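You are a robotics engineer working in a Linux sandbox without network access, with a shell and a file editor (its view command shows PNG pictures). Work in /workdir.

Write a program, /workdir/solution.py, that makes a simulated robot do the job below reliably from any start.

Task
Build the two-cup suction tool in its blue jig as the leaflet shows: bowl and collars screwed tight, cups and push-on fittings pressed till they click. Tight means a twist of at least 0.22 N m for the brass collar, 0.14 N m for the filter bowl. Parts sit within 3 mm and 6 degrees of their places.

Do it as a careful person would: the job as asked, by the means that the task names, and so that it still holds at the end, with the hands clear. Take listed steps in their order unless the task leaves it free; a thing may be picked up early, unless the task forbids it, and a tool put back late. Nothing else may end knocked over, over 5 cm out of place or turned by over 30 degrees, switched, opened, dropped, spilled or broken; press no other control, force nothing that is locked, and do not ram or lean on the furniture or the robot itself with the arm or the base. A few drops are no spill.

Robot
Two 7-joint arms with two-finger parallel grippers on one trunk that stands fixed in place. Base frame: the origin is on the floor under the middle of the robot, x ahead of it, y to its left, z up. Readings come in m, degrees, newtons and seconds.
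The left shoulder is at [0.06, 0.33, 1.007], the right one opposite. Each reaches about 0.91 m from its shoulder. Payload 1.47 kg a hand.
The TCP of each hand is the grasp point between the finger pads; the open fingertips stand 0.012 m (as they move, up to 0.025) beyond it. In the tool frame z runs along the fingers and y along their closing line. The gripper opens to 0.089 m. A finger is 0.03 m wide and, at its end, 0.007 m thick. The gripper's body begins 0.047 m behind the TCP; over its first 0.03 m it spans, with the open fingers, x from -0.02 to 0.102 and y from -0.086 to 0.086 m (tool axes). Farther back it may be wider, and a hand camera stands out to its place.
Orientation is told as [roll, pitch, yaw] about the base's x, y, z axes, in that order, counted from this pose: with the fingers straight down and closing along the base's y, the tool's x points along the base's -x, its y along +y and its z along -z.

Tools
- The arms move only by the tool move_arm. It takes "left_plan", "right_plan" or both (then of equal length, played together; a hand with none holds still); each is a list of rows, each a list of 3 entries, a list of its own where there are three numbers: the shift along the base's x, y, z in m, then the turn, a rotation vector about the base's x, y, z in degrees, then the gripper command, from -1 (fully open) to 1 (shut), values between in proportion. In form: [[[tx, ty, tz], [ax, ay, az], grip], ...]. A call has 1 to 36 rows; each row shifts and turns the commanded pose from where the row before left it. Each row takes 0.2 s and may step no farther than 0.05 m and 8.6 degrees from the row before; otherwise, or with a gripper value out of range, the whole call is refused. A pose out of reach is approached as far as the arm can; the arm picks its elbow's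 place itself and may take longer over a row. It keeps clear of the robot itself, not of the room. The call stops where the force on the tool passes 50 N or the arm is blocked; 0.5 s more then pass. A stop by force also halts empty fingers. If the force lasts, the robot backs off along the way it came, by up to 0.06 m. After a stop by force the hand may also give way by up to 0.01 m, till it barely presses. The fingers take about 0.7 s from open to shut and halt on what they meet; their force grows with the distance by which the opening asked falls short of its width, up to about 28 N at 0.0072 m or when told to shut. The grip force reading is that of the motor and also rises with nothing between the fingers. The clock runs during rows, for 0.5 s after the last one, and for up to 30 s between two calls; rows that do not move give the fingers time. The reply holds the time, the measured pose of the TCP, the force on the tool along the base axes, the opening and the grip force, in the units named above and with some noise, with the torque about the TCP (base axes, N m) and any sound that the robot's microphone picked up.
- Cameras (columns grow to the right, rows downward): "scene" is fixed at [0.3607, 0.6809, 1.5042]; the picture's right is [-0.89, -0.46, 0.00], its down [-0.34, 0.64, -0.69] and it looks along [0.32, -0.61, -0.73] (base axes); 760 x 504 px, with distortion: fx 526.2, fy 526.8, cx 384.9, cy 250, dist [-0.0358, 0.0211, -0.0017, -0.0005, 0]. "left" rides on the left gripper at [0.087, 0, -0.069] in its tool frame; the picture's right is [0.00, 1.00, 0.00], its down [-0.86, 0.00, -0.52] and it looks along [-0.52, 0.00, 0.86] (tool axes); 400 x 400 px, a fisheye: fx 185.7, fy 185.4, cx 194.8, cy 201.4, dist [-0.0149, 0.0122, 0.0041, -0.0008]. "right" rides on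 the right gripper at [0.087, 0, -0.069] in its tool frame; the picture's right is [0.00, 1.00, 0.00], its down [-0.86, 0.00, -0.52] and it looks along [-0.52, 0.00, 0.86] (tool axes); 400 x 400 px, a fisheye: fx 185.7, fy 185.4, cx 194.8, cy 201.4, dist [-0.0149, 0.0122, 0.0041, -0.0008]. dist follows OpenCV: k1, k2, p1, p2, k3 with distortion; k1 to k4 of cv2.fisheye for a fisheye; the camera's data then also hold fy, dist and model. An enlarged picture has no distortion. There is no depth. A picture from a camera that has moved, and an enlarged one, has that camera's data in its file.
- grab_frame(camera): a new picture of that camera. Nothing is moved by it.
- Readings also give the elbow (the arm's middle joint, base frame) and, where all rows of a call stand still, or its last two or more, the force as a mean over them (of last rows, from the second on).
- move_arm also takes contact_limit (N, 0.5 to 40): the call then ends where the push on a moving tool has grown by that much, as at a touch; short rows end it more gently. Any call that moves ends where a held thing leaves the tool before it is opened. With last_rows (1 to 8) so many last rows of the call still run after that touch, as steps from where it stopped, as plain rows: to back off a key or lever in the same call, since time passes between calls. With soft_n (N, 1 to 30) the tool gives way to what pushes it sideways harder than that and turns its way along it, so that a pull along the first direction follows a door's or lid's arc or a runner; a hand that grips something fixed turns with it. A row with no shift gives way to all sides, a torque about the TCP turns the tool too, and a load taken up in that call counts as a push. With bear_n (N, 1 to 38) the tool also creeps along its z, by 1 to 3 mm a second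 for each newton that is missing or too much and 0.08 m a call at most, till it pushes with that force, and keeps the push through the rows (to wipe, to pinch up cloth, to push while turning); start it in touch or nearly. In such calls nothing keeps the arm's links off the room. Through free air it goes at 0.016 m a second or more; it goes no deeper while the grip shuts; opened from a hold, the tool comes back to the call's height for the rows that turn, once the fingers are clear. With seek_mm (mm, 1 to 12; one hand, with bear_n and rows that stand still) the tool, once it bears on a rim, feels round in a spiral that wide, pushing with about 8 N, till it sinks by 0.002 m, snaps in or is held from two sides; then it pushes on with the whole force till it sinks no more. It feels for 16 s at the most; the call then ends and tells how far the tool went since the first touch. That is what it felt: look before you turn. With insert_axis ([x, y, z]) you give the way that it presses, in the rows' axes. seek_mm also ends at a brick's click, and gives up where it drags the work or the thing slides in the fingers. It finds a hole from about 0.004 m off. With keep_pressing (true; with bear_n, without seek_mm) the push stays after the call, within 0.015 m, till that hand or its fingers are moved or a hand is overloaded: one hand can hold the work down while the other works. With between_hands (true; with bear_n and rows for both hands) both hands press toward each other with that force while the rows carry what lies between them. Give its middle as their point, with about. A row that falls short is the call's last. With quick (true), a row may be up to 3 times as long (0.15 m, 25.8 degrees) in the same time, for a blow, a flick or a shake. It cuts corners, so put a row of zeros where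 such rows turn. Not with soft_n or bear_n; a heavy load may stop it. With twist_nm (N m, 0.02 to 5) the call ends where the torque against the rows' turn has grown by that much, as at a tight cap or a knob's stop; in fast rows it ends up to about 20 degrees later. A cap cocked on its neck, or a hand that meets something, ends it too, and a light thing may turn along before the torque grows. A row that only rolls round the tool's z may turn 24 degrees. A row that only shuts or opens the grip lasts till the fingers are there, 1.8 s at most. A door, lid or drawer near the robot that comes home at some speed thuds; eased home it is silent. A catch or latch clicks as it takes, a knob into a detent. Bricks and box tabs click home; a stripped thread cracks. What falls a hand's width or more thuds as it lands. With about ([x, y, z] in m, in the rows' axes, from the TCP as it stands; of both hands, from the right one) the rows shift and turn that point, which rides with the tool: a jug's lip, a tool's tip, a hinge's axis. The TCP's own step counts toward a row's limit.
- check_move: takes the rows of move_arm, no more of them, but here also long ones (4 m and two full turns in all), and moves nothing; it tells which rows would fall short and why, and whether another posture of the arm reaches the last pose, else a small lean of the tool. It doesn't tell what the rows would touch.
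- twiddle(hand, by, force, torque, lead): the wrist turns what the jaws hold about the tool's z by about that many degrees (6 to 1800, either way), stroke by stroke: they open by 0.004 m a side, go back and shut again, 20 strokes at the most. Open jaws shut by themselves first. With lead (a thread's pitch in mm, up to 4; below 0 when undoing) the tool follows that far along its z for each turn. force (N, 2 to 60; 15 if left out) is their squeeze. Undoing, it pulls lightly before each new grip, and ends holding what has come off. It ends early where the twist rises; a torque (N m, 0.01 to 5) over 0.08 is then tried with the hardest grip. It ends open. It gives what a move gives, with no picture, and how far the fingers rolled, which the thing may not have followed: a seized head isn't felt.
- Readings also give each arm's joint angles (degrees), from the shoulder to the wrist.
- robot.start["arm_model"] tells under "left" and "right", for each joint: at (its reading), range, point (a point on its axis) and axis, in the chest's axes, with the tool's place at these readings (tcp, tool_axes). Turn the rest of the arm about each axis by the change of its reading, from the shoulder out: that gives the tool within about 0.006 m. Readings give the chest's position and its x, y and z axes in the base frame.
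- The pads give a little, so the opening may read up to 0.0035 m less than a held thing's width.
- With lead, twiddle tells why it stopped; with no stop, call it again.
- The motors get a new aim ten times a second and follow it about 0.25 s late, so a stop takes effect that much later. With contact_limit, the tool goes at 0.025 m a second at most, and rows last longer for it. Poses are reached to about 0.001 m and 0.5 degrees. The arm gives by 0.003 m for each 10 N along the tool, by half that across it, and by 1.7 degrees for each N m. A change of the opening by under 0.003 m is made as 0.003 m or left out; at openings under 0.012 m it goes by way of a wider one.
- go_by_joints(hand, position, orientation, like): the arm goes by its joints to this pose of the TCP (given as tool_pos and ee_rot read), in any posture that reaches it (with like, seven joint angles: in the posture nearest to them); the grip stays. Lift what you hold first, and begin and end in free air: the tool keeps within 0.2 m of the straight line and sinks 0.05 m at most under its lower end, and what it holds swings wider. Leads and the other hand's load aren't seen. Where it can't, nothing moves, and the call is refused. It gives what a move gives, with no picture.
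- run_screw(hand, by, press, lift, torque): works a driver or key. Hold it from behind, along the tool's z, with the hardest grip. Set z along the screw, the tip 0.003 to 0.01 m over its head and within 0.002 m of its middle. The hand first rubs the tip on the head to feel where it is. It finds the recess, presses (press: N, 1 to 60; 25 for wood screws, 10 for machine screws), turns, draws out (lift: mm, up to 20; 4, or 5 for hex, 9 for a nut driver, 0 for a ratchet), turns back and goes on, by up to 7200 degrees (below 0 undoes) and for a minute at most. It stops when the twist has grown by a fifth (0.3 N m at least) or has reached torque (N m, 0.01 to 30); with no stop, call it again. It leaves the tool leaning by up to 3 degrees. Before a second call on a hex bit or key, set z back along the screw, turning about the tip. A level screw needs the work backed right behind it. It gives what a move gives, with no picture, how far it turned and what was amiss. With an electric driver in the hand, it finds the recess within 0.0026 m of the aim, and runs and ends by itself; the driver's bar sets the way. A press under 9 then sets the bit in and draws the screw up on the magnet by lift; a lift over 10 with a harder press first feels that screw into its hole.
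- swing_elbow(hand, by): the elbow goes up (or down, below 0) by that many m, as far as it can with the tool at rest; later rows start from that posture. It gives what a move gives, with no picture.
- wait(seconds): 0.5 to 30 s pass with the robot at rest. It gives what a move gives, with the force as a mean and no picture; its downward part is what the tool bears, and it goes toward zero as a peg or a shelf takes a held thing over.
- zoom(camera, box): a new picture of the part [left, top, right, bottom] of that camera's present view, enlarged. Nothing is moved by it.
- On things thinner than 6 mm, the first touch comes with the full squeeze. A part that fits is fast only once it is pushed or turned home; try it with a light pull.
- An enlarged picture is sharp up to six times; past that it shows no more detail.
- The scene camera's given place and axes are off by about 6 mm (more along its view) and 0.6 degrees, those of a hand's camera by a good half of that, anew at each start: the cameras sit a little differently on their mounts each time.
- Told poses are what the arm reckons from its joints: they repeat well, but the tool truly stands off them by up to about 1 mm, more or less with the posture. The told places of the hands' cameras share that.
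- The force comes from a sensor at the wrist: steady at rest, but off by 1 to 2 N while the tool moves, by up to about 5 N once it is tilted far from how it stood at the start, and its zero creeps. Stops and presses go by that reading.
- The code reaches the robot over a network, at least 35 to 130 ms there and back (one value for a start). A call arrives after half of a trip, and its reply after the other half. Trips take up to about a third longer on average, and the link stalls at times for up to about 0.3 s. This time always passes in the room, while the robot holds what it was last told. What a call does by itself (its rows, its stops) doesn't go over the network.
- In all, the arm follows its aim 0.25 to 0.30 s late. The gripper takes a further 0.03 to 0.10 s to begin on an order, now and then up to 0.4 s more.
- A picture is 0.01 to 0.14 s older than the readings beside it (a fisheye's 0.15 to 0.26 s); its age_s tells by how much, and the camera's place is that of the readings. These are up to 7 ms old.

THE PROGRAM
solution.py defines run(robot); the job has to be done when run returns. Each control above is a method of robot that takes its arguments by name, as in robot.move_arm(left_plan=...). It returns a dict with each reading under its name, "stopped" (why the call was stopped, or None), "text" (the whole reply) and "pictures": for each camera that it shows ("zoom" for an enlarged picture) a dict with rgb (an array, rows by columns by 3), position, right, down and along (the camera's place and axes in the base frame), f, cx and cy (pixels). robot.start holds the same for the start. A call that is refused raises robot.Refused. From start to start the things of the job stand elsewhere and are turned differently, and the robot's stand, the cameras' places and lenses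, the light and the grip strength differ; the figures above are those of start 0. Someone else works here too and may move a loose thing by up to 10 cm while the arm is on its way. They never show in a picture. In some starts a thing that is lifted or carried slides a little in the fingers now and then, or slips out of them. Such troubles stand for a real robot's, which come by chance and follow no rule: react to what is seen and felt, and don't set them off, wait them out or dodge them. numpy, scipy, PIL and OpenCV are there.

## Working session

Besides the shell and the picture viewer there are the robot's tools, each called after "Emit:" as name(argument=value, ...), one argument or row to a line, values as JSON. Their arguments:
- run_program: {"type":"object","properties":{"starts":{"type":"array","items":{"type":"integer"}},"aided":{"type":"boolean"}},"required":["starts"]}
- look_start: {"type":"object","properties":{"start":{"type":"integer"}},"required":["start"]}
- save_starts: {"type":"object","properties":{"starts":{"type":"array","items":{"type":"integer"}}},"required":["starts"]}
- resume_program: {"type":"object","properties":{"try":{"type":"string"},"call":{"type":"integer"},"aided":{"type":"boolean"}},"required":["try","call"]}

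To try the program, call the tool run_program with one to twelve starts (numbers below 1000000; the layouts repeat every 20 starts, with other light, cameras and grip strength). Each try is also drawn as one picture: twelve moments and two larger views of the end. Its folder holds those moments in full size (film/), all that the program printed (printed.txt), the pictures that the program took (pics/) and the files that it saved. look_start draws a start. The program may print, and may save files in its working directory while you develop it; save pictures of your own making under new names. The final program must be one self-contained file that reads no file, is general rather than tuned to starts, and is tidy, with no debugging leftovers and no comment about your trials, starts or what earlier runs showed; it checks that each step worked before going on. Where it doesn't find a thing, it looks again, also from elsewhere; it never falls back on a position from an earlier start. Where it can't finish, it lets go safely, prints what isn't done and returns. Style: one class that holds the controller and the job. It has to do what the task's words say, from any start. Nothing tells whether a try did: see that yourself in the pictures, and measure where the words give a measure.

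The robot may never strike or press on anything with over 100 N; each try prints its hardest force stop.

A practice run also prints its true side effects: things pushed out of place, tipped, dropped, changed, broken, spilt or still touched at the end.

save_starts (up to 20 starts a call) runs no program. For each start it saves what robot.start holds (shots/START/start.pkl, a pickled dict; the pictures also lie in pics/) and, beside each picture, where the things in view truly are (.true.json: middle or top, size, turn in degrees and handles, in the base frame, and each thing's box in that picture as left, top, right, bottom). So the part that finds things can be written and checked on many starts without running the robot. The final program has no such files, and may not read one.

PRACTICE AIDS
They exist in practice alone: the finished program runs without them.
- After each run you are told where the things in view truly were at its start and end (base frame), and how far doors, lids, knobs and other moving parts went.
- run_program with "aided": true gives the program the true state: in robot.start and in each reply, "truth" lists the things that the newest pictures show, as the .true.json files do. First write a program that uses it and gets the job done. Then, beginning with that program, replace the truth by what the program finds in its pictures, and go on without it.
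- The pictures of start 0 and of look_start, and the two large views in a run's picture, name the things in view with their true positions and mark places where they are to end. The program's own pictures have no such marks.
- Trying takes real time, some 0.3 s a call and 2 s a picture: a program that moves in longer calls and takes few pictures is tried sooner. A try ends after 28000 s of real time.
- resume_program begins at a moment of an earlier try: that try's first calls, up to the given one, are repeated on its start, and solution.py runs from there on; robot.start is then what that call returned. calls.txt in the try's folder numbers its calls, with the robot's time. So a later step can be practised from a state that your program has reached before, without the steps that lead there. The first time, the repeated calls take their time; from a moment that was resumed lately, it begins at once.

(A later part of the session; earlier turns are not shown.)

Emit:
run_program(
  starts=[24,33,60,61,62,63,65,66,67,68,69,70],
  aided=true,
)

```text
start 24: the program ran to its end; ended at 1410 s after 833 calls; force stops 0; side effects: none; picture: runs/042_start24/film.png
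truly, at the start (base frame, m): guide bush middle [0.543, 0.186, 0.748], turned -25.0 degrees; stem spring middle [0.529, -0.027, 0.752], turned -34.0 degrees; stem sleeve middle [0.778, 0.137, 0.753], turned -3.0 degrees; guide bush middle [0.584, -0.032, 0.748], turned -171.0 degrees; stem spring middle [0.586, -0.315, 0.752], turned 97.0 degrees; stem sleeve middle [0.515, -0.24, 0.753], turned -41.0 degrees; filter element middle [0.564, 0.133, 0.755], turned -13.0 degrees; brass collar middle [0.594, 0.352, 0.746], turned 127.0 degrees; bellows cup middle [0.662, 0.473, 0.752], turned -31.0 degrees; brass collar middle [0.657, -0.341, 0.746], turned -42.0 degrees; bellows cup middle [0.489, -0.36, 0.752], turned 64.0 degrees; filter bowl middle [0.52, 0.355, 0.757], turned 118.0 degrees; vacuum sensor middle [0.783, -0.053, 0.752], turned 80.0 degrees; vacuum ejector middle [0.698, -0.189, 0.753], turned -117.0 degrees; bronze silencer middle [0.565, -0.173, 0.749], turned 166.0 degrees; tool bar middle [0.68, 0.04, 0.825], turned -90.0 degrees
truly, at the end (base frame, m): guide bush middle [0.68, 0.166, 0.814], turned -29.0 degrees; stem spring middle [0.68, 0.166, 0.834], turned -34.0 degrees; stem sleeve middle [0.68, 0.166, 0.859], turned -4.0 degrees; guide bush middle [0.68, -0.084, 0.814], turned -164.0 degrees; stem spring middle [0.68, -0.084, 0.834], turned 99.0 degrees; stem sleeve middle [0.68, -0.084, 0.859], turned -41.0 degrees; filter element middle [0.68, 0.101, 0.83], turned -13.0 degrees; brass collar middle [0.68, 0.166, 0.878], turned 120.0 degrees; bellows cup middle [0.68, 0.166, 0.897], turned -30.0 degrees; brass collar middle [0.68, -0.084, 0.878], turned -112.0 degrees; bellows cup middle [0.68, -0.084, 0.897], turned 65.0 degrees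; filter bowl middle [0.68, 0.101, 0.83], turned -97.0 degrees; vacuum sensor middle [0.68, 0.041, 0.824], turned -101.0 degrees; vacuum ejector middle [0.68, -0.019, 0.824], turned 90.0 degrees; bronze silencer middle [0.68, -0.019, 0.846], turned -47.0 degrees
The suction tool is built.

start 33: the program ran to its end; ended at 1441 s after 885 calls; force stops 0; side effects: none; picture: runs/042_start33/film.png
truly, at the start (base frame, m): guide bush middle [0.798, 0.011, 0.748], turned -144.0 degrees; stem spring middle [0.476, 0.1, 0.752], turned -116.0 degrees; stem sleeve middle [0.725, 0.376, 0.753], turned -129.0 degrees; guide bush middle [0.477, -0.044, 0.748], turned -131.0 degrees; stem spring middle [0.514, -0.137, 0.752], turned 178.0 degrees; stem sleeve middle [0.666, -0.222, 0.753], turned 61.0 degrees; filter element middle [0.591, 0.186, 0.755], turned 153.0 degrees; brass collar middle [0.572, 0.266, 0.746], turned 5.0 degrees; bellows cup middle [0.496, 0.251, 0.752], turned -74.0 degrees; brass collar middle [0.497, -0.333, 0.746], turned 42.0 degrees; bellows cup middle [0.702, -0.294, 0.752], turned 167.0 degrees; filter bowl middle [0.556, -0.005, 0.757], turned -26.0 degrees; vacuum sensor middle [0.589, -0.254, 0.752], turned -126.0 degrees; vacuum ejector middle [0.597, 0.07, 0.753], turned -51.0 degrees; bronze silencer middle [0.642, -0.398, 0.749], turned -41.0 degrees; tool bar middle [0.68, 0.04, 0.825], turned -90.0 degrees
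truly, at the end (base frame, m): guide bush middle [0.681, 0.165, 0.814], turned -122.0 degrees; stem spring middle [0.681, 0.164, 0.834], turned -115.0 degrees; stem sleeve middle [0.681, 0.165, 0.859], turned -130.0 degrees; guide bush middle [0.68, -0.085, 0.814], turned -92.0 degrees; stem spring middle [0.68, -0.085, 0.834], turned 118.0 degrees; stem sleeve middle [0.68, -0.085, 0.859], turned 60.0 degrees; filter element middle [0.68, 0.1, 0.83], turned 153.0 degrees; brass collar middle [0.68, 0.165, 0.878], turned -3.0 degrees; bellows cup middle [0.68, 0.165, 0.897], turned -74.0 degrees; brass collar middle [0.68, -0.085, 0.878], turned 32.0 degrees; bellows cup middle [0.68, -0.085, 0.897], turned 165.0 degrees; filter bowl middle [0.68, 0.1, 0.83], turned -152.0 degrees; vacuum sensor middle [0.68, 0.04, 0.824], turned 105.0 degrees; vacuum ejector middle [0.68, -0.02, 0.824], turned 90.0 degrees; bronze silencer middle [0.68, -0.02, 0.846], turned 121.0 degrees
The suction tool is built.

start 60: the program ran to its end; ended at 1534 s after 916 calls; force stops 0; side effects: none; picture: runs/042_start60/film.png
truly, at the start (base frame, m): guide bush middle [0.741, 0.364, 0.748], turned -86.0 degrees; stem spring middle [0.615, 0.33, 0.752], turned -62.0 degrees; stem sleeve middle [0.571, 0.147, 0.753], turned 82.0 degrees; guide bush middle [0.58, -0.223, 0.748], turned 138.0 degrees; stem spring middle [0.527, 0.132, 0.752], turned -135.0 degrees; stem sleeve middle [0.79, 0.083, 0.753], turned -176.0 degrees; filter element middle [0.705, 0.412, 0.755], turned 67.0 degrees; brass collar middle [0.748, 0.302, 0.746], turned -94.0 degrees; bellows cup middle [0.577, 0.233, 0.752], turned 13.0 degrees; brass collar middle [0.777,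 -0.123, 0.746], turned -43.0 degrees; bellows cup middle [0.68, -0.283, 0.752], turned -157.0 degrees; filter bowl middle [0.584, -0.12, 0.757], turned -148.0 degrees; vacuum sensor middle [0.552, 0.385, 0.752], turned -148.0 degrees; vacuum ejector middle [0.521, 0.005, 0.753], turned 47.0 degrees; bronze silencer middle [0.766, -0.062, 0.749], turned -165.0 degrees; tool bar middle [0.68, 0.09, 0.825], turned -90.0 degrees
truly, at the end (base frame, m): guide bush middle [0.68, 0.215, 0.814], turned -90.0 degrees; stem spring middle [0.68, 0.214, 0.834], turned -63.0 degrees; stem sleeve middle [0.681, 0.214, 0.859], turned 82.0 degrees; guide bush middle [0.68, -0.035, 0.814], turned -145.0 degrees; stem spring middle [0.68, -0.035, 0.834], turned -135.0 degrees; stem sleeve middle [0.68, -0.036, 0.859], turned -177.0 degrees; filter element middle [0.681, 0.15, 0.83], turned 36.0 degrees; brass collar middle [0.68, 0.215, 0.878], turned -105.0 degrees; bellows cup middle [0.68, 0.215, 0.897], turned 12.0 degrees; brass collar middle [0.68, -0.035, 0.878], turned -52.0 degrees; bellows cup middle [0.68, -0.035, 0.897], turned -150.0 degrees; filter bowl middle [0.68, 0.15, 0.83], turned 62.0 degrees; vacuum sensor middle [0.68, 0.09, 0.824], turned 156.0 degrees; vacuum ejector middle [0.68, 0.03, 0.824], turned -90.0 degrees; bronze silencer middle [0.68, 0.03, 0.846], turned -60.0 degrees
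The suction tool is built.

start 61: the program ran to its end; ended at 1545 s after 903 calls; force stops 0; side effects: none; picture: runs/042_start61/film.png
truly, at the start (base frame, m): guide bush middle [0.543, 0.132, 0.748], turned 31.0 degrees; stem spring middle [0.469, 0.242, 0.752], turned -93.0 degrees; stem sleeve middle [0.546, 0.048, 0.753], turned -41.0 degrees; guide bush middle [0.498, -0.098, 0.748], turned -116.0 degrees; stem spring middle [0.763, -0.048, 0.752], turned 107.0 degrees; stem sleeve middle [0.573, -0.122, 0.753], turned 101.0 degrees; filter element middle [0.65, 0.343, 0.755], turned -97.0 degrees; brass collar middle [0.771, 0.442, 0.746], turned -144.0 degrees; bellows cup middle [0.577, 0.44, 0.752], turned -58.0 degrees; brass collar middle [0.571, -0.054, 0.746], turned -42.0 degrees; bellows cup middle [0.718, -0.194, 0.752], turned 146.0 degrees; filter bowl middle [0.767, 0.128, 0.757], turned -62.0 degrees; vacuum sensor middle [0.645, -0.163, 0.752], turned 15.0 degrees; vacuum ejector middle [0.525, 0.302, 0.753], turned -67.0 degrees; bronze silencer middle [0.77, 0.196, 0.749], turned 46.0 degrees
truly, at the end (base frame, m): guide bush middle [0.68, 0.265, 0.814], turned 29.0 degrees; stem spring middle [0.68, 0.264, 0.834], turned -93.0 degrees; stem sleeve middle [0.68, 0.264, 0.859], turned -42.0 degrees; guide bush middle [0.68, 0.015, 0.814], turned -116.0 degrees; stem spring middle [0.679, 0.015, 0.834], turned 105.0 degrees; stem sleeve middle [0.679, 0.015, 0.859], turned 101.0 degrees; filter element middle [0.68, 0.199, 0.83], turned -97.0 degrees; brass collar middle [0.68, 0.265, 0.878], turned -153.0 degrees; bellows cup middle [0.68, 0.265, 0.897], turned -59.0 degrees; brass collar middle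 [0.68, 0.015, 0.878], turned -53.0 degrees; bellows cup middle [0.68, 0.015, 0.897], turned 148.0 degrees; filter bowl middle [0.68, 0.2, 0.83], turned -38.0 degrees; vacuum sensor middle [0.68, 0.14, 0.824], turned -132.0 degrees; vacuum ejector middle [0.68, 0.08, 0.824], turned 90.0 degrees; bronze silencer middle [0.68, 0.08, 0.846], turned -75.0 degrees
The suction tool is built.

start 62: the program ran to its end; ended at 1497 s after 615 calls; force stops 0; side effects: none; picture: runs/042_start62/film.png
truly, at the start (base frame, m): guide bush middle [0.638, 0.446, 0.748], turned -87.0 degrees; stem spring middle [0.55, 0.32, 0.752], turned 62.0 degrees; stem sleeve middle [0.723, 0.433, 0.753], turned -174.0 degrees; guide bush middle [0.57, -0.147, 0.748], turned 36.0 degrees; stem spring middle [0.571, 0.16, 0.752], turned -35.0 degrees; stem sleeve middle [0.809, -0.051, 0.753], turned -137.0 degrees; filter element middle [0.616, 0.265, 0.755], turned -177.0 degrees; brass collar middle [0.676, 0.254, 0.746], turned -146.0 degrees; bellows cup middle [0.641, 0.37, 0.752], turned -135.0 degrees; brass collar middle [0.619, 0.104, 0.746], turned -71.0 degrees; bellows cup middle [0.654, -0.094, 0.752], turned 50.0 degrees; filter bowl middle [0.859, 0.288, 0.757], turned -49.0 degrees; vacuum sensor middle [0.689, 0.15, 0.752], turned -126.0 degrees; vacuum ejector middle [0.751, -0.12, 0.753], turned -83.0 degrees; bronze silencer middle [0.677, 0.081, 0.749], turned 101.0 degrees; tool bar middle [0.78, 0.14, 0.825], turned -90.0 degrees
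truly, at the end (base frame, m): guide bush middle [0.638, 0.446, 0.748], turned -87.0 degrees; stem spring middle [0.55, 0.32, 0.752], turned 62.0 degrees; stem sleeve middle [0.723, 0.433, 0.753], turned -174.0 degrees; guide bush middle [0.57, -0.147, 0.748], turned 36.0 degrees; stem spring middle [0.571, 0.16, 0.752], turned -35.0 degrees; stem sleeve middle [0.809, -0.051, 0.753], turned -137.0 degrees; filter element middle [0.616, 0.265, 0.755], turned -177.0 degrees; brass collar middle [0.676, 0.254, 0.746], turned -146.0 degrees; bellows cup middle [0.641, 0.37, 0.752], turned -135.0 degrees; brass collar middle [0.619, 0.104, 0.746], turned -71.0 degrees; bellows cup middle [0.654, -0.094, 0.752], turned 50.0 degrees; filter bowl middle [0.859, 0.288, 0.757], turned -49.0 degrees; vacuum sensor middle [0.689, 0.15, 0.752], turned -126.0 degrees; vacuum ejector middle [0.751, -0.12, 0.753], turned -83.0 degrees; bronze silencer middle [0.677, 0.081, 0.749], turned 101.0 degrees
Giving up: the filter keeps getting away.
Not done: filter, bowl, sensor, ejector, silencer, bush, bush, spring, spring, sleeve, sleeve, collar, collar, cup, cup.

start 63: the program ran to its end; ended at 1354 s after 817 calls; force stops 0; side effects: none; picture: runs/042_start63/film.png
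truly, at the start (base frame, m): guide bush middle [0.576, 0.466, 0.748], turned -135.0 degrees; stem spring middle [0.492, -0.004, 0.752], turned 158.0 degrees; stem sleeve middle [0.456, 0.081, 0.753], turned 1.0 degrees; guide bush middle [0.555, -0.028, 0.748], turned -85.0 degrees; stem spring middle [0.645, -0.215, 0.752], turned -120.0 degrees; stem sleeve middle [0.544, 0.058, 0.753], turned -10.0 degrees; filter element middle [0.664, 0.563, 0.755], turned -77.0 degrees; brass collar middle [0.548, 0.124, 0.746], turned 49.0 degrees; bellows cup middle [0.708, 0.389, 0.752], turned -82.0 degrees; brass collar middle [0.579, -0.365, 0.746], turned -175.0 degrees; bellows cup middle [0.469, -0.1, 0.752], turned -21.0 degrees; filter bowl middle [0.585, -0.165, 0.757], turned -148.0 degrees; vacuum sensor middle [0.428, 0.266, 0.752], turned -111.0 degrees; vacuum ejector middle [0.652, -0.153, 0.753], turned -108.0 degrees; bronze silencer middle [0.64, -0.262, 0.749], turned -82.0 degrees; tool bar middle [0.63, 0.09, 0.825], turned -90.0 degrees
truly, at the end (base frame, m): guide bush middle [0.63, 0.215, 0.814], turned -137.0 degrees; stem spring middle [0.631, 0.214, 0.834], turned 157.0 degrees; stem sleeve middle [0.631, 0.215, 0.859], turned 0.0 degrees; guide bush middle [0.63, -0.035, 0.814], turned -85.0 degrees; stem spring middle [0.63, -0.036, 0.834], turned -122.0 degrees; stem sleeve middle [0.63, -0.035, 0.859], turned -11.0 degrees; filter element middle [0.631, 0.15, 0.83], turned -77.0 degrees; brass collar middle [0.63, 0.215, 0.878], turned 37.0 degrees; bellows cup middle [0.63, 0.215, 0.897], turned -84.0 degrees; brass collar middle [0.63, -0.035, 0.878], turned 172.0 degrees; bellows cup middle [0.63, -0.035, 0.897], turned -17.0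 degrees; filter bowl middle [0.63, 0.15, 0.83], turned 69.0 degrees; vacuum sensor middle [0.63, 0.09, 0.824], turned 96.0 degrees; vacuum ejector middle [0.63, 0.03, 0.824], turned 90.0 degrees; bronze silencer middle [0.63, 0.03, 0.846], turned 90.0 degrees
The suction tool is built.

start 65: the program ran to its end; ended at 1546 s after 951 calls; force stops 0; side effects: none; picture: runs/042_start65/film.png
truly, at the start (base frame, m): guide bush middle [0.826, 0.32, 0.748], turned 10.0 degrees; stem spring middle [0.447, 0.238, 0.752], turned 0.0 degrees; stem sleeve middle [0.651, 0.425, 0.753], turned -67.0 degrees; guide bush middle [0.474, -0.18, 0.748], turned 83.0 degrees; stem spring middle [0.565, -0.003, 0.752], turned 62.0 degrees; stem sleeve middle [0.742, -0.369, 0.753], turned -83.0 degrees; filter element middle [0.551, 0.392, 0.755], turned -24.0 degrees; brass collar middle [0.506, 0.251, 0.746], turned -6.0 degrees; bellows cup middle [0.499, 0.165, 0.752], turned -179.0 degrees; brass collar middle [0.553, -0.225, 0.746], turned 122.0 degrees; bellows cup middle [0.662, -0.214, 0.752], turned -172.0 degrees; filter bowl middle [0.521, -0.089, 0.757], turned -66.0 degrees; vacuum sensor middle [0.58, 0.119, 0.752], turned -155.0 degrees; vacuum ejector middle [0.582, 0.059, 0.753], turned -111.0 degrees; bronze silencer middle [0.554, -0.316, 0.749], turned -51.0 degrees; tool bar middle [0.68, 0.04, 0.825], turned -90.0 degrees
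truly, at the end (base frame, m): guide bush middle [0.68, 0.165, 0.814], turned -3.0 degrees; stem spring middle [0.679, 0.166, 0.834], turned -1.0 degrees; stem sleeve middle [0.68, 0.166, 0.859], turned -67.0 degrees; guide bush middle [0.68, -0.084, 0.814], turned 86.0 degrees; stem spring middle [0.68, -0.085, 0.834], turned 105.0 degrees; stem sleeve middle [0.68, -0.084, 0.859], turned -83.0 degrees; filter element middle [0.68, 0.101, 0.83], turned -25.0 degrees; brass collar middle [0.68, 0.166, 0.878], turned -18.0 degrees; bellows cup middle [0.68, 0.166, 0.897], turned -90.0 degrees; brass collar middle [0.68, -0.084, 0.878], turned 112.0 degrees; bellows cup middle [0.68, -0.084, 0.897], turned -178.0 degrees; filter bowl middle [0.68, 0.101, 0.83], turned 127.0 degrees; vacuum sensor middle [0.68, 0.041, 0.824], turned -112.0 degrees; vacuum ejector middle [0.68, -0.019, 0.824], turned -90.0 degrees; bronze silencer middle [0.68, -0.019, 0.846], turned 105.0 degrees
The suction tool is built.

start 66: the program ran to its end; ended at 1495 s after 888 calls; force stops 0; side effects: none; picture: runs/042_start66/film.png
truly, at the start (base frame, m): guide bush middle [0.511, 0.413, 0.748], turned -141.0 degrees; stem spring middle [0.44, -0.041, 0.752], turned -51.0 degrees; stem sleeve middle [0.512, 0.055, 0.753], turned -176.0 degrees; guide bush middle [0.629, -0.221, 0.748], turned 162.0 degrees; stem spring middle [0.521, -0.29, 0.752], turned -85.0 degrees; stem sleeve middle [0.753, -0.351, 0.753], turned 54.0 degrees; filter element middle [0.477, 0.15, 0.755], turned -109.0 degrees; brass collar middle [0.727, 0.097, 0.746], turned 143.0 degrees; bellows cup middle [0.601, 0.292, 0.752], turned -29.0 degrees; brass collar middle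 [0.456, -0.3, 0.746], turned 179.0 degrees; bellows cup middle [0.53, -0.232, 0.752], turned -2.0 degrees; filter bowl middle [0.554, -0.154, 0.757], turned 155.0 degrees; vacuum sensor middle [0.426, 0.242, 0.752], turned -109.0 degrees; vacuum ejector middle [0.721, -0.033, 0.753], turned 129.0 degrees; bronze silencer middle [0.398, -0.073, 0.749], turned -91.0 degrees; tool bar middle [0.63, -0.01, 0.825], turned -90.0 degrees
truly, at the end (base frame, m): guide bush middle [0.63, 0.116, 0.814], turned -143.0 degrees; stem spring middle [0.63, 0.115, 0.834], turned -54.0 degrees; stem sleeve middle [0.63, 0.115, 0.859], turned -177.0 degrees; guide bush middle [0.629, -0.134, 0.814], turned 153.0 degrees; stem spring middle [0.629, -0.134, 0.834], turned -85.0 degrees; stem sleeve middle [0.629, -0.134, 0.859], turned 46.0 degrees; filter element middle [0.63, 0.051, 0.83], turned -110.0 degrees; brass collar middle [0.63, 0.115, 0.878], turned 135.0 degrees; bellows cup middle [0.63, 0.115, 0.897], turned -30.0 degrees; brass collar middle [0.63, -0.135, 0.878], turned 166.0 degrees; bellows cup middle [0.63, -0.135, 0.897], turned 0.0 degrees; filter bowl middle [0.63, 0.05, 0.83], turned 113.0 degrees; vacuum sensor middle [0.63, -0.01, 0.824], turned 105.0 degrees; vacuum ejector middle [0.63, -0.07, 0.824], turned -90.0 degrees; bronze silencer middle [0.63, -0.07, 0.846], turned 136.0 degrees
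The suction tool is built.

start 67: the program ran to its end; ended at 2867 s after 1727 calls; force stops 0; side effects: none; picture: runs/042_start67/film.png
truly, at the start (base frame, m): guide bush middle [0.504, -0.08, 0.748], turned 132.0 degrees; stem spring middle [0.471, 0.136, 0.752], turned 125.0 degrees; stem sleeve middle [0.564, 0.382, 0.753], turned 99.0 degrees; guide bush middle [0.477, 0.046, 0.748], turned -50.0 degrees; stem spring middle [0.804, -0.041, 0.752], turned -174.0 degrees; stem sleeve middle [0.616, -0.128, 0.753], turned 56.0 degrees; filter element middle [0.601, 0.248, 0.755], turned -137.0 degrees; brass collar middle [0.787, 0.228, 0.746], turned -177.0 degrees; bellows cup middle [0.763, 0.315, 0.752], turned 113.0 degrees; brass collar middle [0.535, -0.267, 0.746], turned 134.0 degrees; bellows cup middle [0.72, -0.309, 0.752], turned 130.0 degrees; filter bowl middle [0.661, 0.383, 0.757], turned -18.0 degrees; vacuum sensor middle [0.482, 0.319, 0.752], turned 79.0 degrees; vacuum ejector middle [0.555, 0.119, 0.753], turned -137.0 degrees; bronze silencer middle [0.685, 0.279, 0.749], turned -109.0 degrees; tool bar middle [0.68, 0.09, 0.825], turned -90.0 degrees
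truly, at the end (base frame, m): guide bush middle [0.679, -0.034, 0.814], turned 137.0 degrees; stem spring middle [0.68, 0.216, 0.834], turned 110.0 degrees; stem sleeve middle [0.68, 0.216, 0.859], turned 100.0 degrees; guide bush middle [0.68, 0.216, 0.814], turned -62.0 degrees; stem spring middle [0.679, -0.034, 0.834], turned 156.0 degrees; stem sleeve middle [0.679, -0.035, 0.859], turned 56.0 degrees; filter element middle [0.68, 0.15, 0.83], turned -107.0 degrees; brass collar middle [0.68, 0.215, 0.878], turned 175.0 degrees; bellows cup middle [0.68, 0.216, 0.898], turned 110.0 degrees; brass collar middle [0.68, -0.035, 0.878], turned 123.0 degrees; bellows cup middle [0.68, -0.035, 0.897], turned 148.0 degrees; filter bowl middle [0.68, 0.15, 0.83], turned 101.0 degrees; vacuum sensor middle [0.68, 0.09, 0.824], turned -122.0 degrees; vacuum ejector middle [0.68, 0.03, 0.824], turned 90.0 degrees; bronze silencer middle [0.68, 0.03, 0.846], turned -60.0 degrees
Giving up: no loose cup is to be seen.
Not done: cup.

start 68: the program ran to its end; ended at 1461 s after 891 calls; force stops 0; side effects: none; picture: runs/042_start68/film.png
truly, at the start (base frame, m): guide bush middle [0.505, 0.391, 0.748], turned 67.0 degrees; stem spring middle [0.548, -0.001, 0.752], turned -72.0 degrees; stem sleeve middle [0.469, 0.019, 0.753], turned -13.0 degrees; guide bush middle [0.586, -0.312, 0.748], turned 91.0 degrees; stem spring middle [0.547, -0.118, 0.752], turned -146.0 degrees; stem sleeve middle [0.511, -0.163, 0.753], turned 62.0 degrees; filter element middle [0.827, 0.261, 0.755], turned 152.0 degrees; brass collar middle [0.575, 0.416, 0.746], turned -75.0 degrees; bellows cup middle [0.525, 0.192, 0.752], turned 150.0 degrees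; brass collar middle [0.77, -0.28, 0.746], turned 103.0 degrees; bellows cup middle [0.725, -0.381, 0.752], turned 135.0 degrees; filter bowl middle [0.774, -0.017, 0.757], turned -40.0 degrees; vacuum sensor middle [0.588, -0.183, 0.752], turned -115.0 degrees; vacuum ejector middle [0.523, -0.299, 0.753], turned 172.0 degrees; bronze silencer middle [0.591, -0.239, 0.749], turned 79.0 degrees
truly, at the end (base frame, m): guide bush middle [0.68, 0.115, 0.814], turned 63.0 degrees; stem spring middle [0.68, 0.115, 0.834], turned -69.0 degrees; stem sleeve middle [0.68, 0.115, 0.859], turned -12.0 degrees; guide bush middle [0.68, -0.135, 0.814], turned 91.0 degrees; stem spring middle [0.68, -0.135, 0.834], turned -149.0 degrees; stem sleeve middle [0.68, -0.135, 0.859], turned 61.0 degrees; filter element middle [0.68, 0.05, 0.83], turned 168.0 degrees; brass collar middle [0.68, 0.115, 0.878], turned -86.0 degrees; bellows cup middle [0.68, 0.115, 0.897], turned 150.0 degrees; brass collar middle [0.68, -0.135, 0.878], turned 96.0 degrees; bellows cup middle [0.68, -0.135, 0.897], turned 135.0 degrees; filter bowl middle [0.68, 0.05, 0.83], turned 102.0 degrees; vacuum sensor middle [0.68, -0.01, 0.824], turned 90.0 degrees; vacuum ejector middle [0.68, -0.07, 0.824], turned -90.0 degrees; bronze silencer middle [0.68, -0.07, 0.846], turned -76.0 degrees
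The suction tool is built.

start 69: the program ran to its end; ended at 1404 s after 840 calls; force stops 0; side effects: none; picture: runs/042_start69/film.png
truly, at the start (base frame, m): guide bush middle [0.7, 0.288, 0.748], turned 64.0 degrees; stem spring middle [0.657, 0.475, 0.752], turned 89.0 degrees; stem sleeve middle [0.794, 0.214, 0.753], turned 121.0 degrees; guide bush middle [0.761, -0.255, 0.748], turned -165.0 degrees; stem spring middle [0.516, -0.271, 0.752], turned -77.0 degrees; stem sleeve middle [0.589, -0.058, 0.753], turned -85.0 degrees; filter element middle [0.563, 0.22, 0.755], turned 52.0 degrees; brass collar middle [0.594, 0.133, 0.746], turned -112.0 degrees; bellows cup middle [0.496, 0.19, 0.752], turned -56.0 degrees; brass collar middle [0.615, -0.217, 0.746], turned 8.0 degrees; bellows cup middle [0.64, -0.301, 0.752], turned -94.0 degrees; filter bowl middle [0.565, 0.327, 0.757], turned -108.0 degrees; vacuum sensor middle [0.801, 0.016, 0.752], turned 63.0 degrees; vacuum ejector middle [0.525, 0.05, 0.753], turned 84.0 degrees; bronze silencer middle [0.559, -0.141, 0.749], turned 75.0 degrees; tool bar middle [0.68, 0.04, 0.825], turned -90.0 degrees
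truly, at the end (base frame, m): guide bush middle [0.68, 0.165, 0.814], turned 65.0 degrees; stem spring middle [0.68, 0.165, 0.834], turned 90.0 degrees; stem sleeve middle [0.68, 0.165, 0.859], turned 120.0 degrees; guide bush middle [0.68, -0.085, 0.814], turned -165.0 degrees; stem spring middle [0.68, -0.085, 0.834], turned -78.0 degrees; stem sleeve middle [0.68, -0.085, 0.859], turned -86.0 degrees; filter element middle [0.68, 0.1, 0.83], turned 51.0 degrees; brass collar middle [0.68, 0.165, 0.878], turned -121.0 degrees; bellows cup middle [0.68, 0.165, 0.897], turned -59.0 degrees; brass collar middle [0.68, -0.085, 0.878], turned -2.0 degrees; bellows cup middle [0.68, -0.085, 0.897], turned -95.0 degrees; filter bowl middle [0.68, 0.1, 0.83], turned 83.0 degrees; vacuum sensor middle [0.68, 0.04, 0.824], turned 34.0 degrees; vacuum ejector middle [0.68, -0.02, 0.824], turned -90.0 degrees; bronze silencer middle [0.68, -0.02, 0.846], turned -119.0 degrees
The suction tool is built.

start 70: the program ran to its end; ended at 1460 s after 860 calls; force stops 0; side effects: none; picture: runs/042_start70/film.png
truly, at the start (base frame, m): guide bush middle [0.477, 0.441, 0.748], turned 143.0 degrees; stem spring middle [0.679, 0.522, 0.752], turned 108.0 degrees; stem sleeve middle [0.624, 0.292, 0.753], turned 35.0 degrees; guide bush middle [0.484, -0.317, 0.748], turned -96.0 degrees; stem spring middle [0.679, -0.17, 0.752], turned 167.0 degrees; stem sleeve middle [0.762, -0.096, 0.753], turned -65.0 degrees; filter element middle [0.449, 0.048, 0.755], turned 65.0 degrees; brass collar middle [0.547, 0.11, 0.746], turned -180.0 degrees; bellows cup middle [0.714, 0.323, 0.752], turned -81.0 degrees; brass collar middle [0.566, -0.167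, 0.746], turned 27.0 degrees; bellows cup middle [0.676, -0.285, 0.752], turned 111.0 degrees; filter bowl middle [0.501, 0.262, 0.757], turned -5.0 degrees; vacuum sensor middle [0.577, -0.266, 0.752], turned 166.0 degrees; vacuum ejector middle [0.543, 0.34, 0.753], turned 159.0 degrees; bronze silencer middle [0.515, -0.254, 0.749], turned -18.0 degrees; tool bar middle [0.68, 0.09, 0.825], turned -90.0 degrees
truly, at the end (base frame, m): guide bush middle [0.68, 0.215, 0.814], turned 148.0 degrees; stem spring middle [0.68, 0.215, 0.834], turned 114.0 degrees; stem sleeve middle [0.68, 0.215, 0.859], turned 35.0 degrees; guide bush middle [0.68, -0.035, 0.814], turned -94.0 degrees; stem spring middle [0.68, -0.035, 0.834], turned 166.0 degrees; stem sleeve middle [0.681, -0.035, 0.859], turned -64.0 degrees; filter element middle [0.68, 0.15, 0.83], turned 67.0 degrees; brass collar middle [0.68, 0.215, 0.878], turned 173.0 degrees; bellows cup middle [0.68, 0.215, 0.897], turned -85.0 degrees; brass collar middle [0.68, -0.035, 0.878], turned 20.0 degrees; bellows cup middle [0.68, -0.035, 0.897], turned 123.0 degrees; filter bowl middle [0.68, 0.15, 0.83], turned 99.0 degrees; vacuum sensor middle [0.68, 0.09, 0.824], turned -119.0 degrees; vacuum ejector middle [0.68, 0.03, 0.824], turned -89.0 degrees; bronze silencer middle [0.68, 0.03, 0.846], turned 120.0 degrees
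The suction tool is built.
```

```bash
cd /workdir/runs; grep -vE "advance" 042_start62/notes.txt | cut -c1-160 | sed -n 1,14p; echo; grep -E "TROUBLE|SLID|MISFIND|STOP|HUNT|move|inspect" 042_start67/notes.txt | cut -c1-150 | awk '/ cup /{f=1} f' | head -24
```

```text
23 35 register left 0.831 [-0.187  0.229 -0.     0.    -0.     0.307 -1.689 -2.7    2.745 -0.158  0.126 -0.295] 0.744
23 35 register left 0.83 [ 0.006  0.015 -0.     0.     0.     0.028 -1.848 -2.687  2.708 -0.16   0.167 -0.307] 0.894
36 57 MISFIND 12 silencer bronze silencer [3.607 0.188 0.   ] 0.875 0.429
57 86 register right 0.827 [-1.479  0.693  0.     0.     0.    -0.286  3.418 -1.116  0.63  -0.224 -0.155  0.029] 0.522
57 86 register right 0.825 [-0.002  0.     0.    -0.     0.    -0.015  3.449 -1.097  0.642 -0.22  -0.165  0.04 ] 0.512
70 108 move left bowl [  0.891   0.341   0.771 142.5    60.   ] [-0.006 -0.024  0.   ] 27.437
85 151 move left bowl [  0.89    0.342   0.771 142.5    60.   ] [-0.006 -0.024  0.   ] 27.329
97 182 move left bowl [  0.89    0.342   0.771 142.5    60.   ] [-0.006 -0.024  0.   ] 27.336
109 213 move left bowl [  0.89    0.342   0.771 142.5    60.   ] [-0.006 -0.024  0.   ] 27.347
121 242 move left bowl [  0.89    0.342   0.771 142.5    60.   ] [-0.006 -0.024  0.   ] 27.294
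133 272 move left bowl [  0.891   0.342   0.771 142.5    60.   ] [-0.006 -0.024  0.   ] 27.302
145 304 move left bowl [  0.89    0.342   0.771 142.5    60.   ] [-0.006 -0.024  0.   ] 27.359
157 335 move left bowl [  0.89    0.342   0.771 142.5    60.   ] [-0.006 -0.024  0.   ] 27.279
169 366 move left bowl [  0.89    0.342   0.771 142.5    60.   ] [-0.006 -0.024  0.   ] 27.286

852 1452 move left cup [  0.765   0.315   0.768 180.     10.   ] [  0.675   0.217   0.914 180.     10.   ] 0.083
959 1570 inspect cup 0.137 -0.683
962 1574 inspect cup 0.085 0.013
965 1581 inspect cup 0.091 0.085
965 1581 TROUBLE the cup does not sit well on its pin
965 1581 move left cup [  0.676   0.217   0.911 195.437   0.   ] [  0.562   0.047   0.766 220.     -0.   ] 1.432
972 1593 TROUBLE the fingers did not close on the cup
973 1595 HUNT cup [0.676 0.217 0.897]
979 1603 inspect cup 0.087 0.155
982 1610 inspect cup 0.087 -0.226
988 1620 inspect cup 0.173 -1.562
991 1624 inspect cup 0.116 -1.747
1084 1782 HUNTED False [([0.68, 0.216, 0.898], 0), ([0.72, -0.309, 0.752], 0)]
1084 1782 move right cup [  0.719  -0.308   0.768 180.     10.   ] [  0.677  -0.034   0.914 195.     10.   ] 0.218
1118 1828 inspect cup 0.843 1.356
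1149 1857 STOP stopped in row 3 (right hand): the held thing left the tool; the commanded pose is now the measured one
1150 1859 HUNT cup [ 0.719 -0.308  0.752]
1159 1873 inspect cup 0.075 -0.159
1162 1880 inspect cup 0.104 -0.545
1249 2026 HUNTED False [([0.68, 0.216, 0.898], 0), ([0.68, -0.035, 0.897], 0)]
1249 2026 TROUBLE no loose cup is to be seen
1249 2026 HUNT cup None
1285 2079 inspect cup 0.08 -0.109
1288 2085 inspect cup 0.088 -0.676
```

```bash
cd /workdir/runs; for s in 042_start*; do echo $s $(grep -c "left the tool" $s/notes.txt) $(grep TROUBLE $s/notes.txt | cut -d' ' -f4- | cut -c1-48 | sort | uniq -c | tr '\n' ';'); done; grep -h barerr 042_start*/notes.txt | python3 -c "
import sys,re,numpy as np
e=np.array([[float(x) for x in re.findall(r'-?\d+\.\d*',l.split('barerr')[1])] for l in sys.stdin]); print(len(e),e.mean(0),e.std(0),np.percentile(np.hypot(*e.T),[50,90,99,100]))"; grep -h " sight " 042_start*/notes.txt | cut -d' ' -f4- | sort | uniq -c | sort -rn | head -6
```

```text
042_start24 2
042_start33 6 2 the right arm was stopped on its way: stopped in;
042_start60 4 1 the fingers did not close on the sensor; 1 the right arm was stopped on its way: stopped in;
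042_start61 2
042_start62 0
042_start63 2 1 the fingers did not close on the sensor;
042_start65 6 1 the left arm was stopped on its way: stopped in ; 1 the right arm was stopped on its way: stopped in;
042_start66 4 1 the fingers did not close on the cup; 1 the left arm was stopped on its way: stopped in ;
042_start67 3 6 no loose cup is to be seen; 1 the cup does not sit well on its pin; 1 the fingers did not close on the bush; 1 the fingers did not close on the cup; 1 the left arm was stopped on its way: stopped in ;
042_start68 2 1 the fingers did not close on the ejector;
042_start69 2
042_start70 2 1 the fingers did not close on the spring;
252 [-0.10833333 -0.01031746] [0.95625032 0.82045568] [1.00498756 1.72364089 3.25545807 3.62491379]
    165 [-0.075  0.     0.   ]
```

```bash
cd /workdir/dev; ls; wc -l src/*.py; ls ../runs | tail -20
```

```text
a1.py
a2.py
a3.py
a4.py
a5.py
a6.py
a7.py
a8.py
base.py
build.py
cal.pkl
cols.pkl
e1.py
e10.py
e2.py
e3.py
e4.py
e5.py
e6.py
e7.py
e8.py
e9.py
ed.py
hard1.pkl
hard2.pkl
hard3.pkl
hard4.pkl
held.pkl
kin.py
lay.pkl
leaf.pkl
leaflet.png
logs.py
m.png
m1.png
m2.png
maps.py
mk.sh
mkres.py
mont.py
o0.txt
o1.txt
o2.txt
scenes0.png
scenes1.png
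src
src_019
src_026
src_028
src_030
t1.py
t10.py
t11.py
t12.py
t13.py
t14.py
t15.py
t16.py
t17.py
t18.py
t19.py
t2.py
t20.py
t21.py
t22.py
t23.py
t24.py
t25.py
t26.py
t27.py
t28.py
t29.py
t3.py
t30.py
t31.py
t32.py
t33.py
t34.py
t35.py
t36.py
t37.py
t38.py
t39.py
t4.py
t40.py
t41.py
t42.py
t43.py
t44.py
t45.py
t46.py
t47.py
t48.py
t49.py
t5.py
t50.py
t51.py
t52.py
t53.py
t54.py
t55.py
t6.py
t7.py
t8.py
t9.py
util.py
vt.py
world.pkl
   232 src/p0_head.py
   223 src/p0b_kinds.py
   324 src/p1_motion.py
   102 src/p2_vision.py
    55 src/p3_look.py
    98 src/p4_find.py
   171 src/p5_parts.py
   270 src/p6_plan.py
   383 src/p7_act.py
   220 src/p8_job.py
    22 src/x_chaos.py
    17 src/x_collect.py
    16 src/x_e1.py
     7 src/x_e2.py
    66 src/x_log.py
    19 src/x_res.py
     3 src/x_run.py
  2228 total
034_start29
035_start20
036_start27
037_start35
038_start15
039_start18
040_start15
041_start15
042_start24
042_start33
042_start60
042_start61
042_start62
042_start63
042_start65
042_start66
042_start67
042_start68
042_start69
042_start70
```

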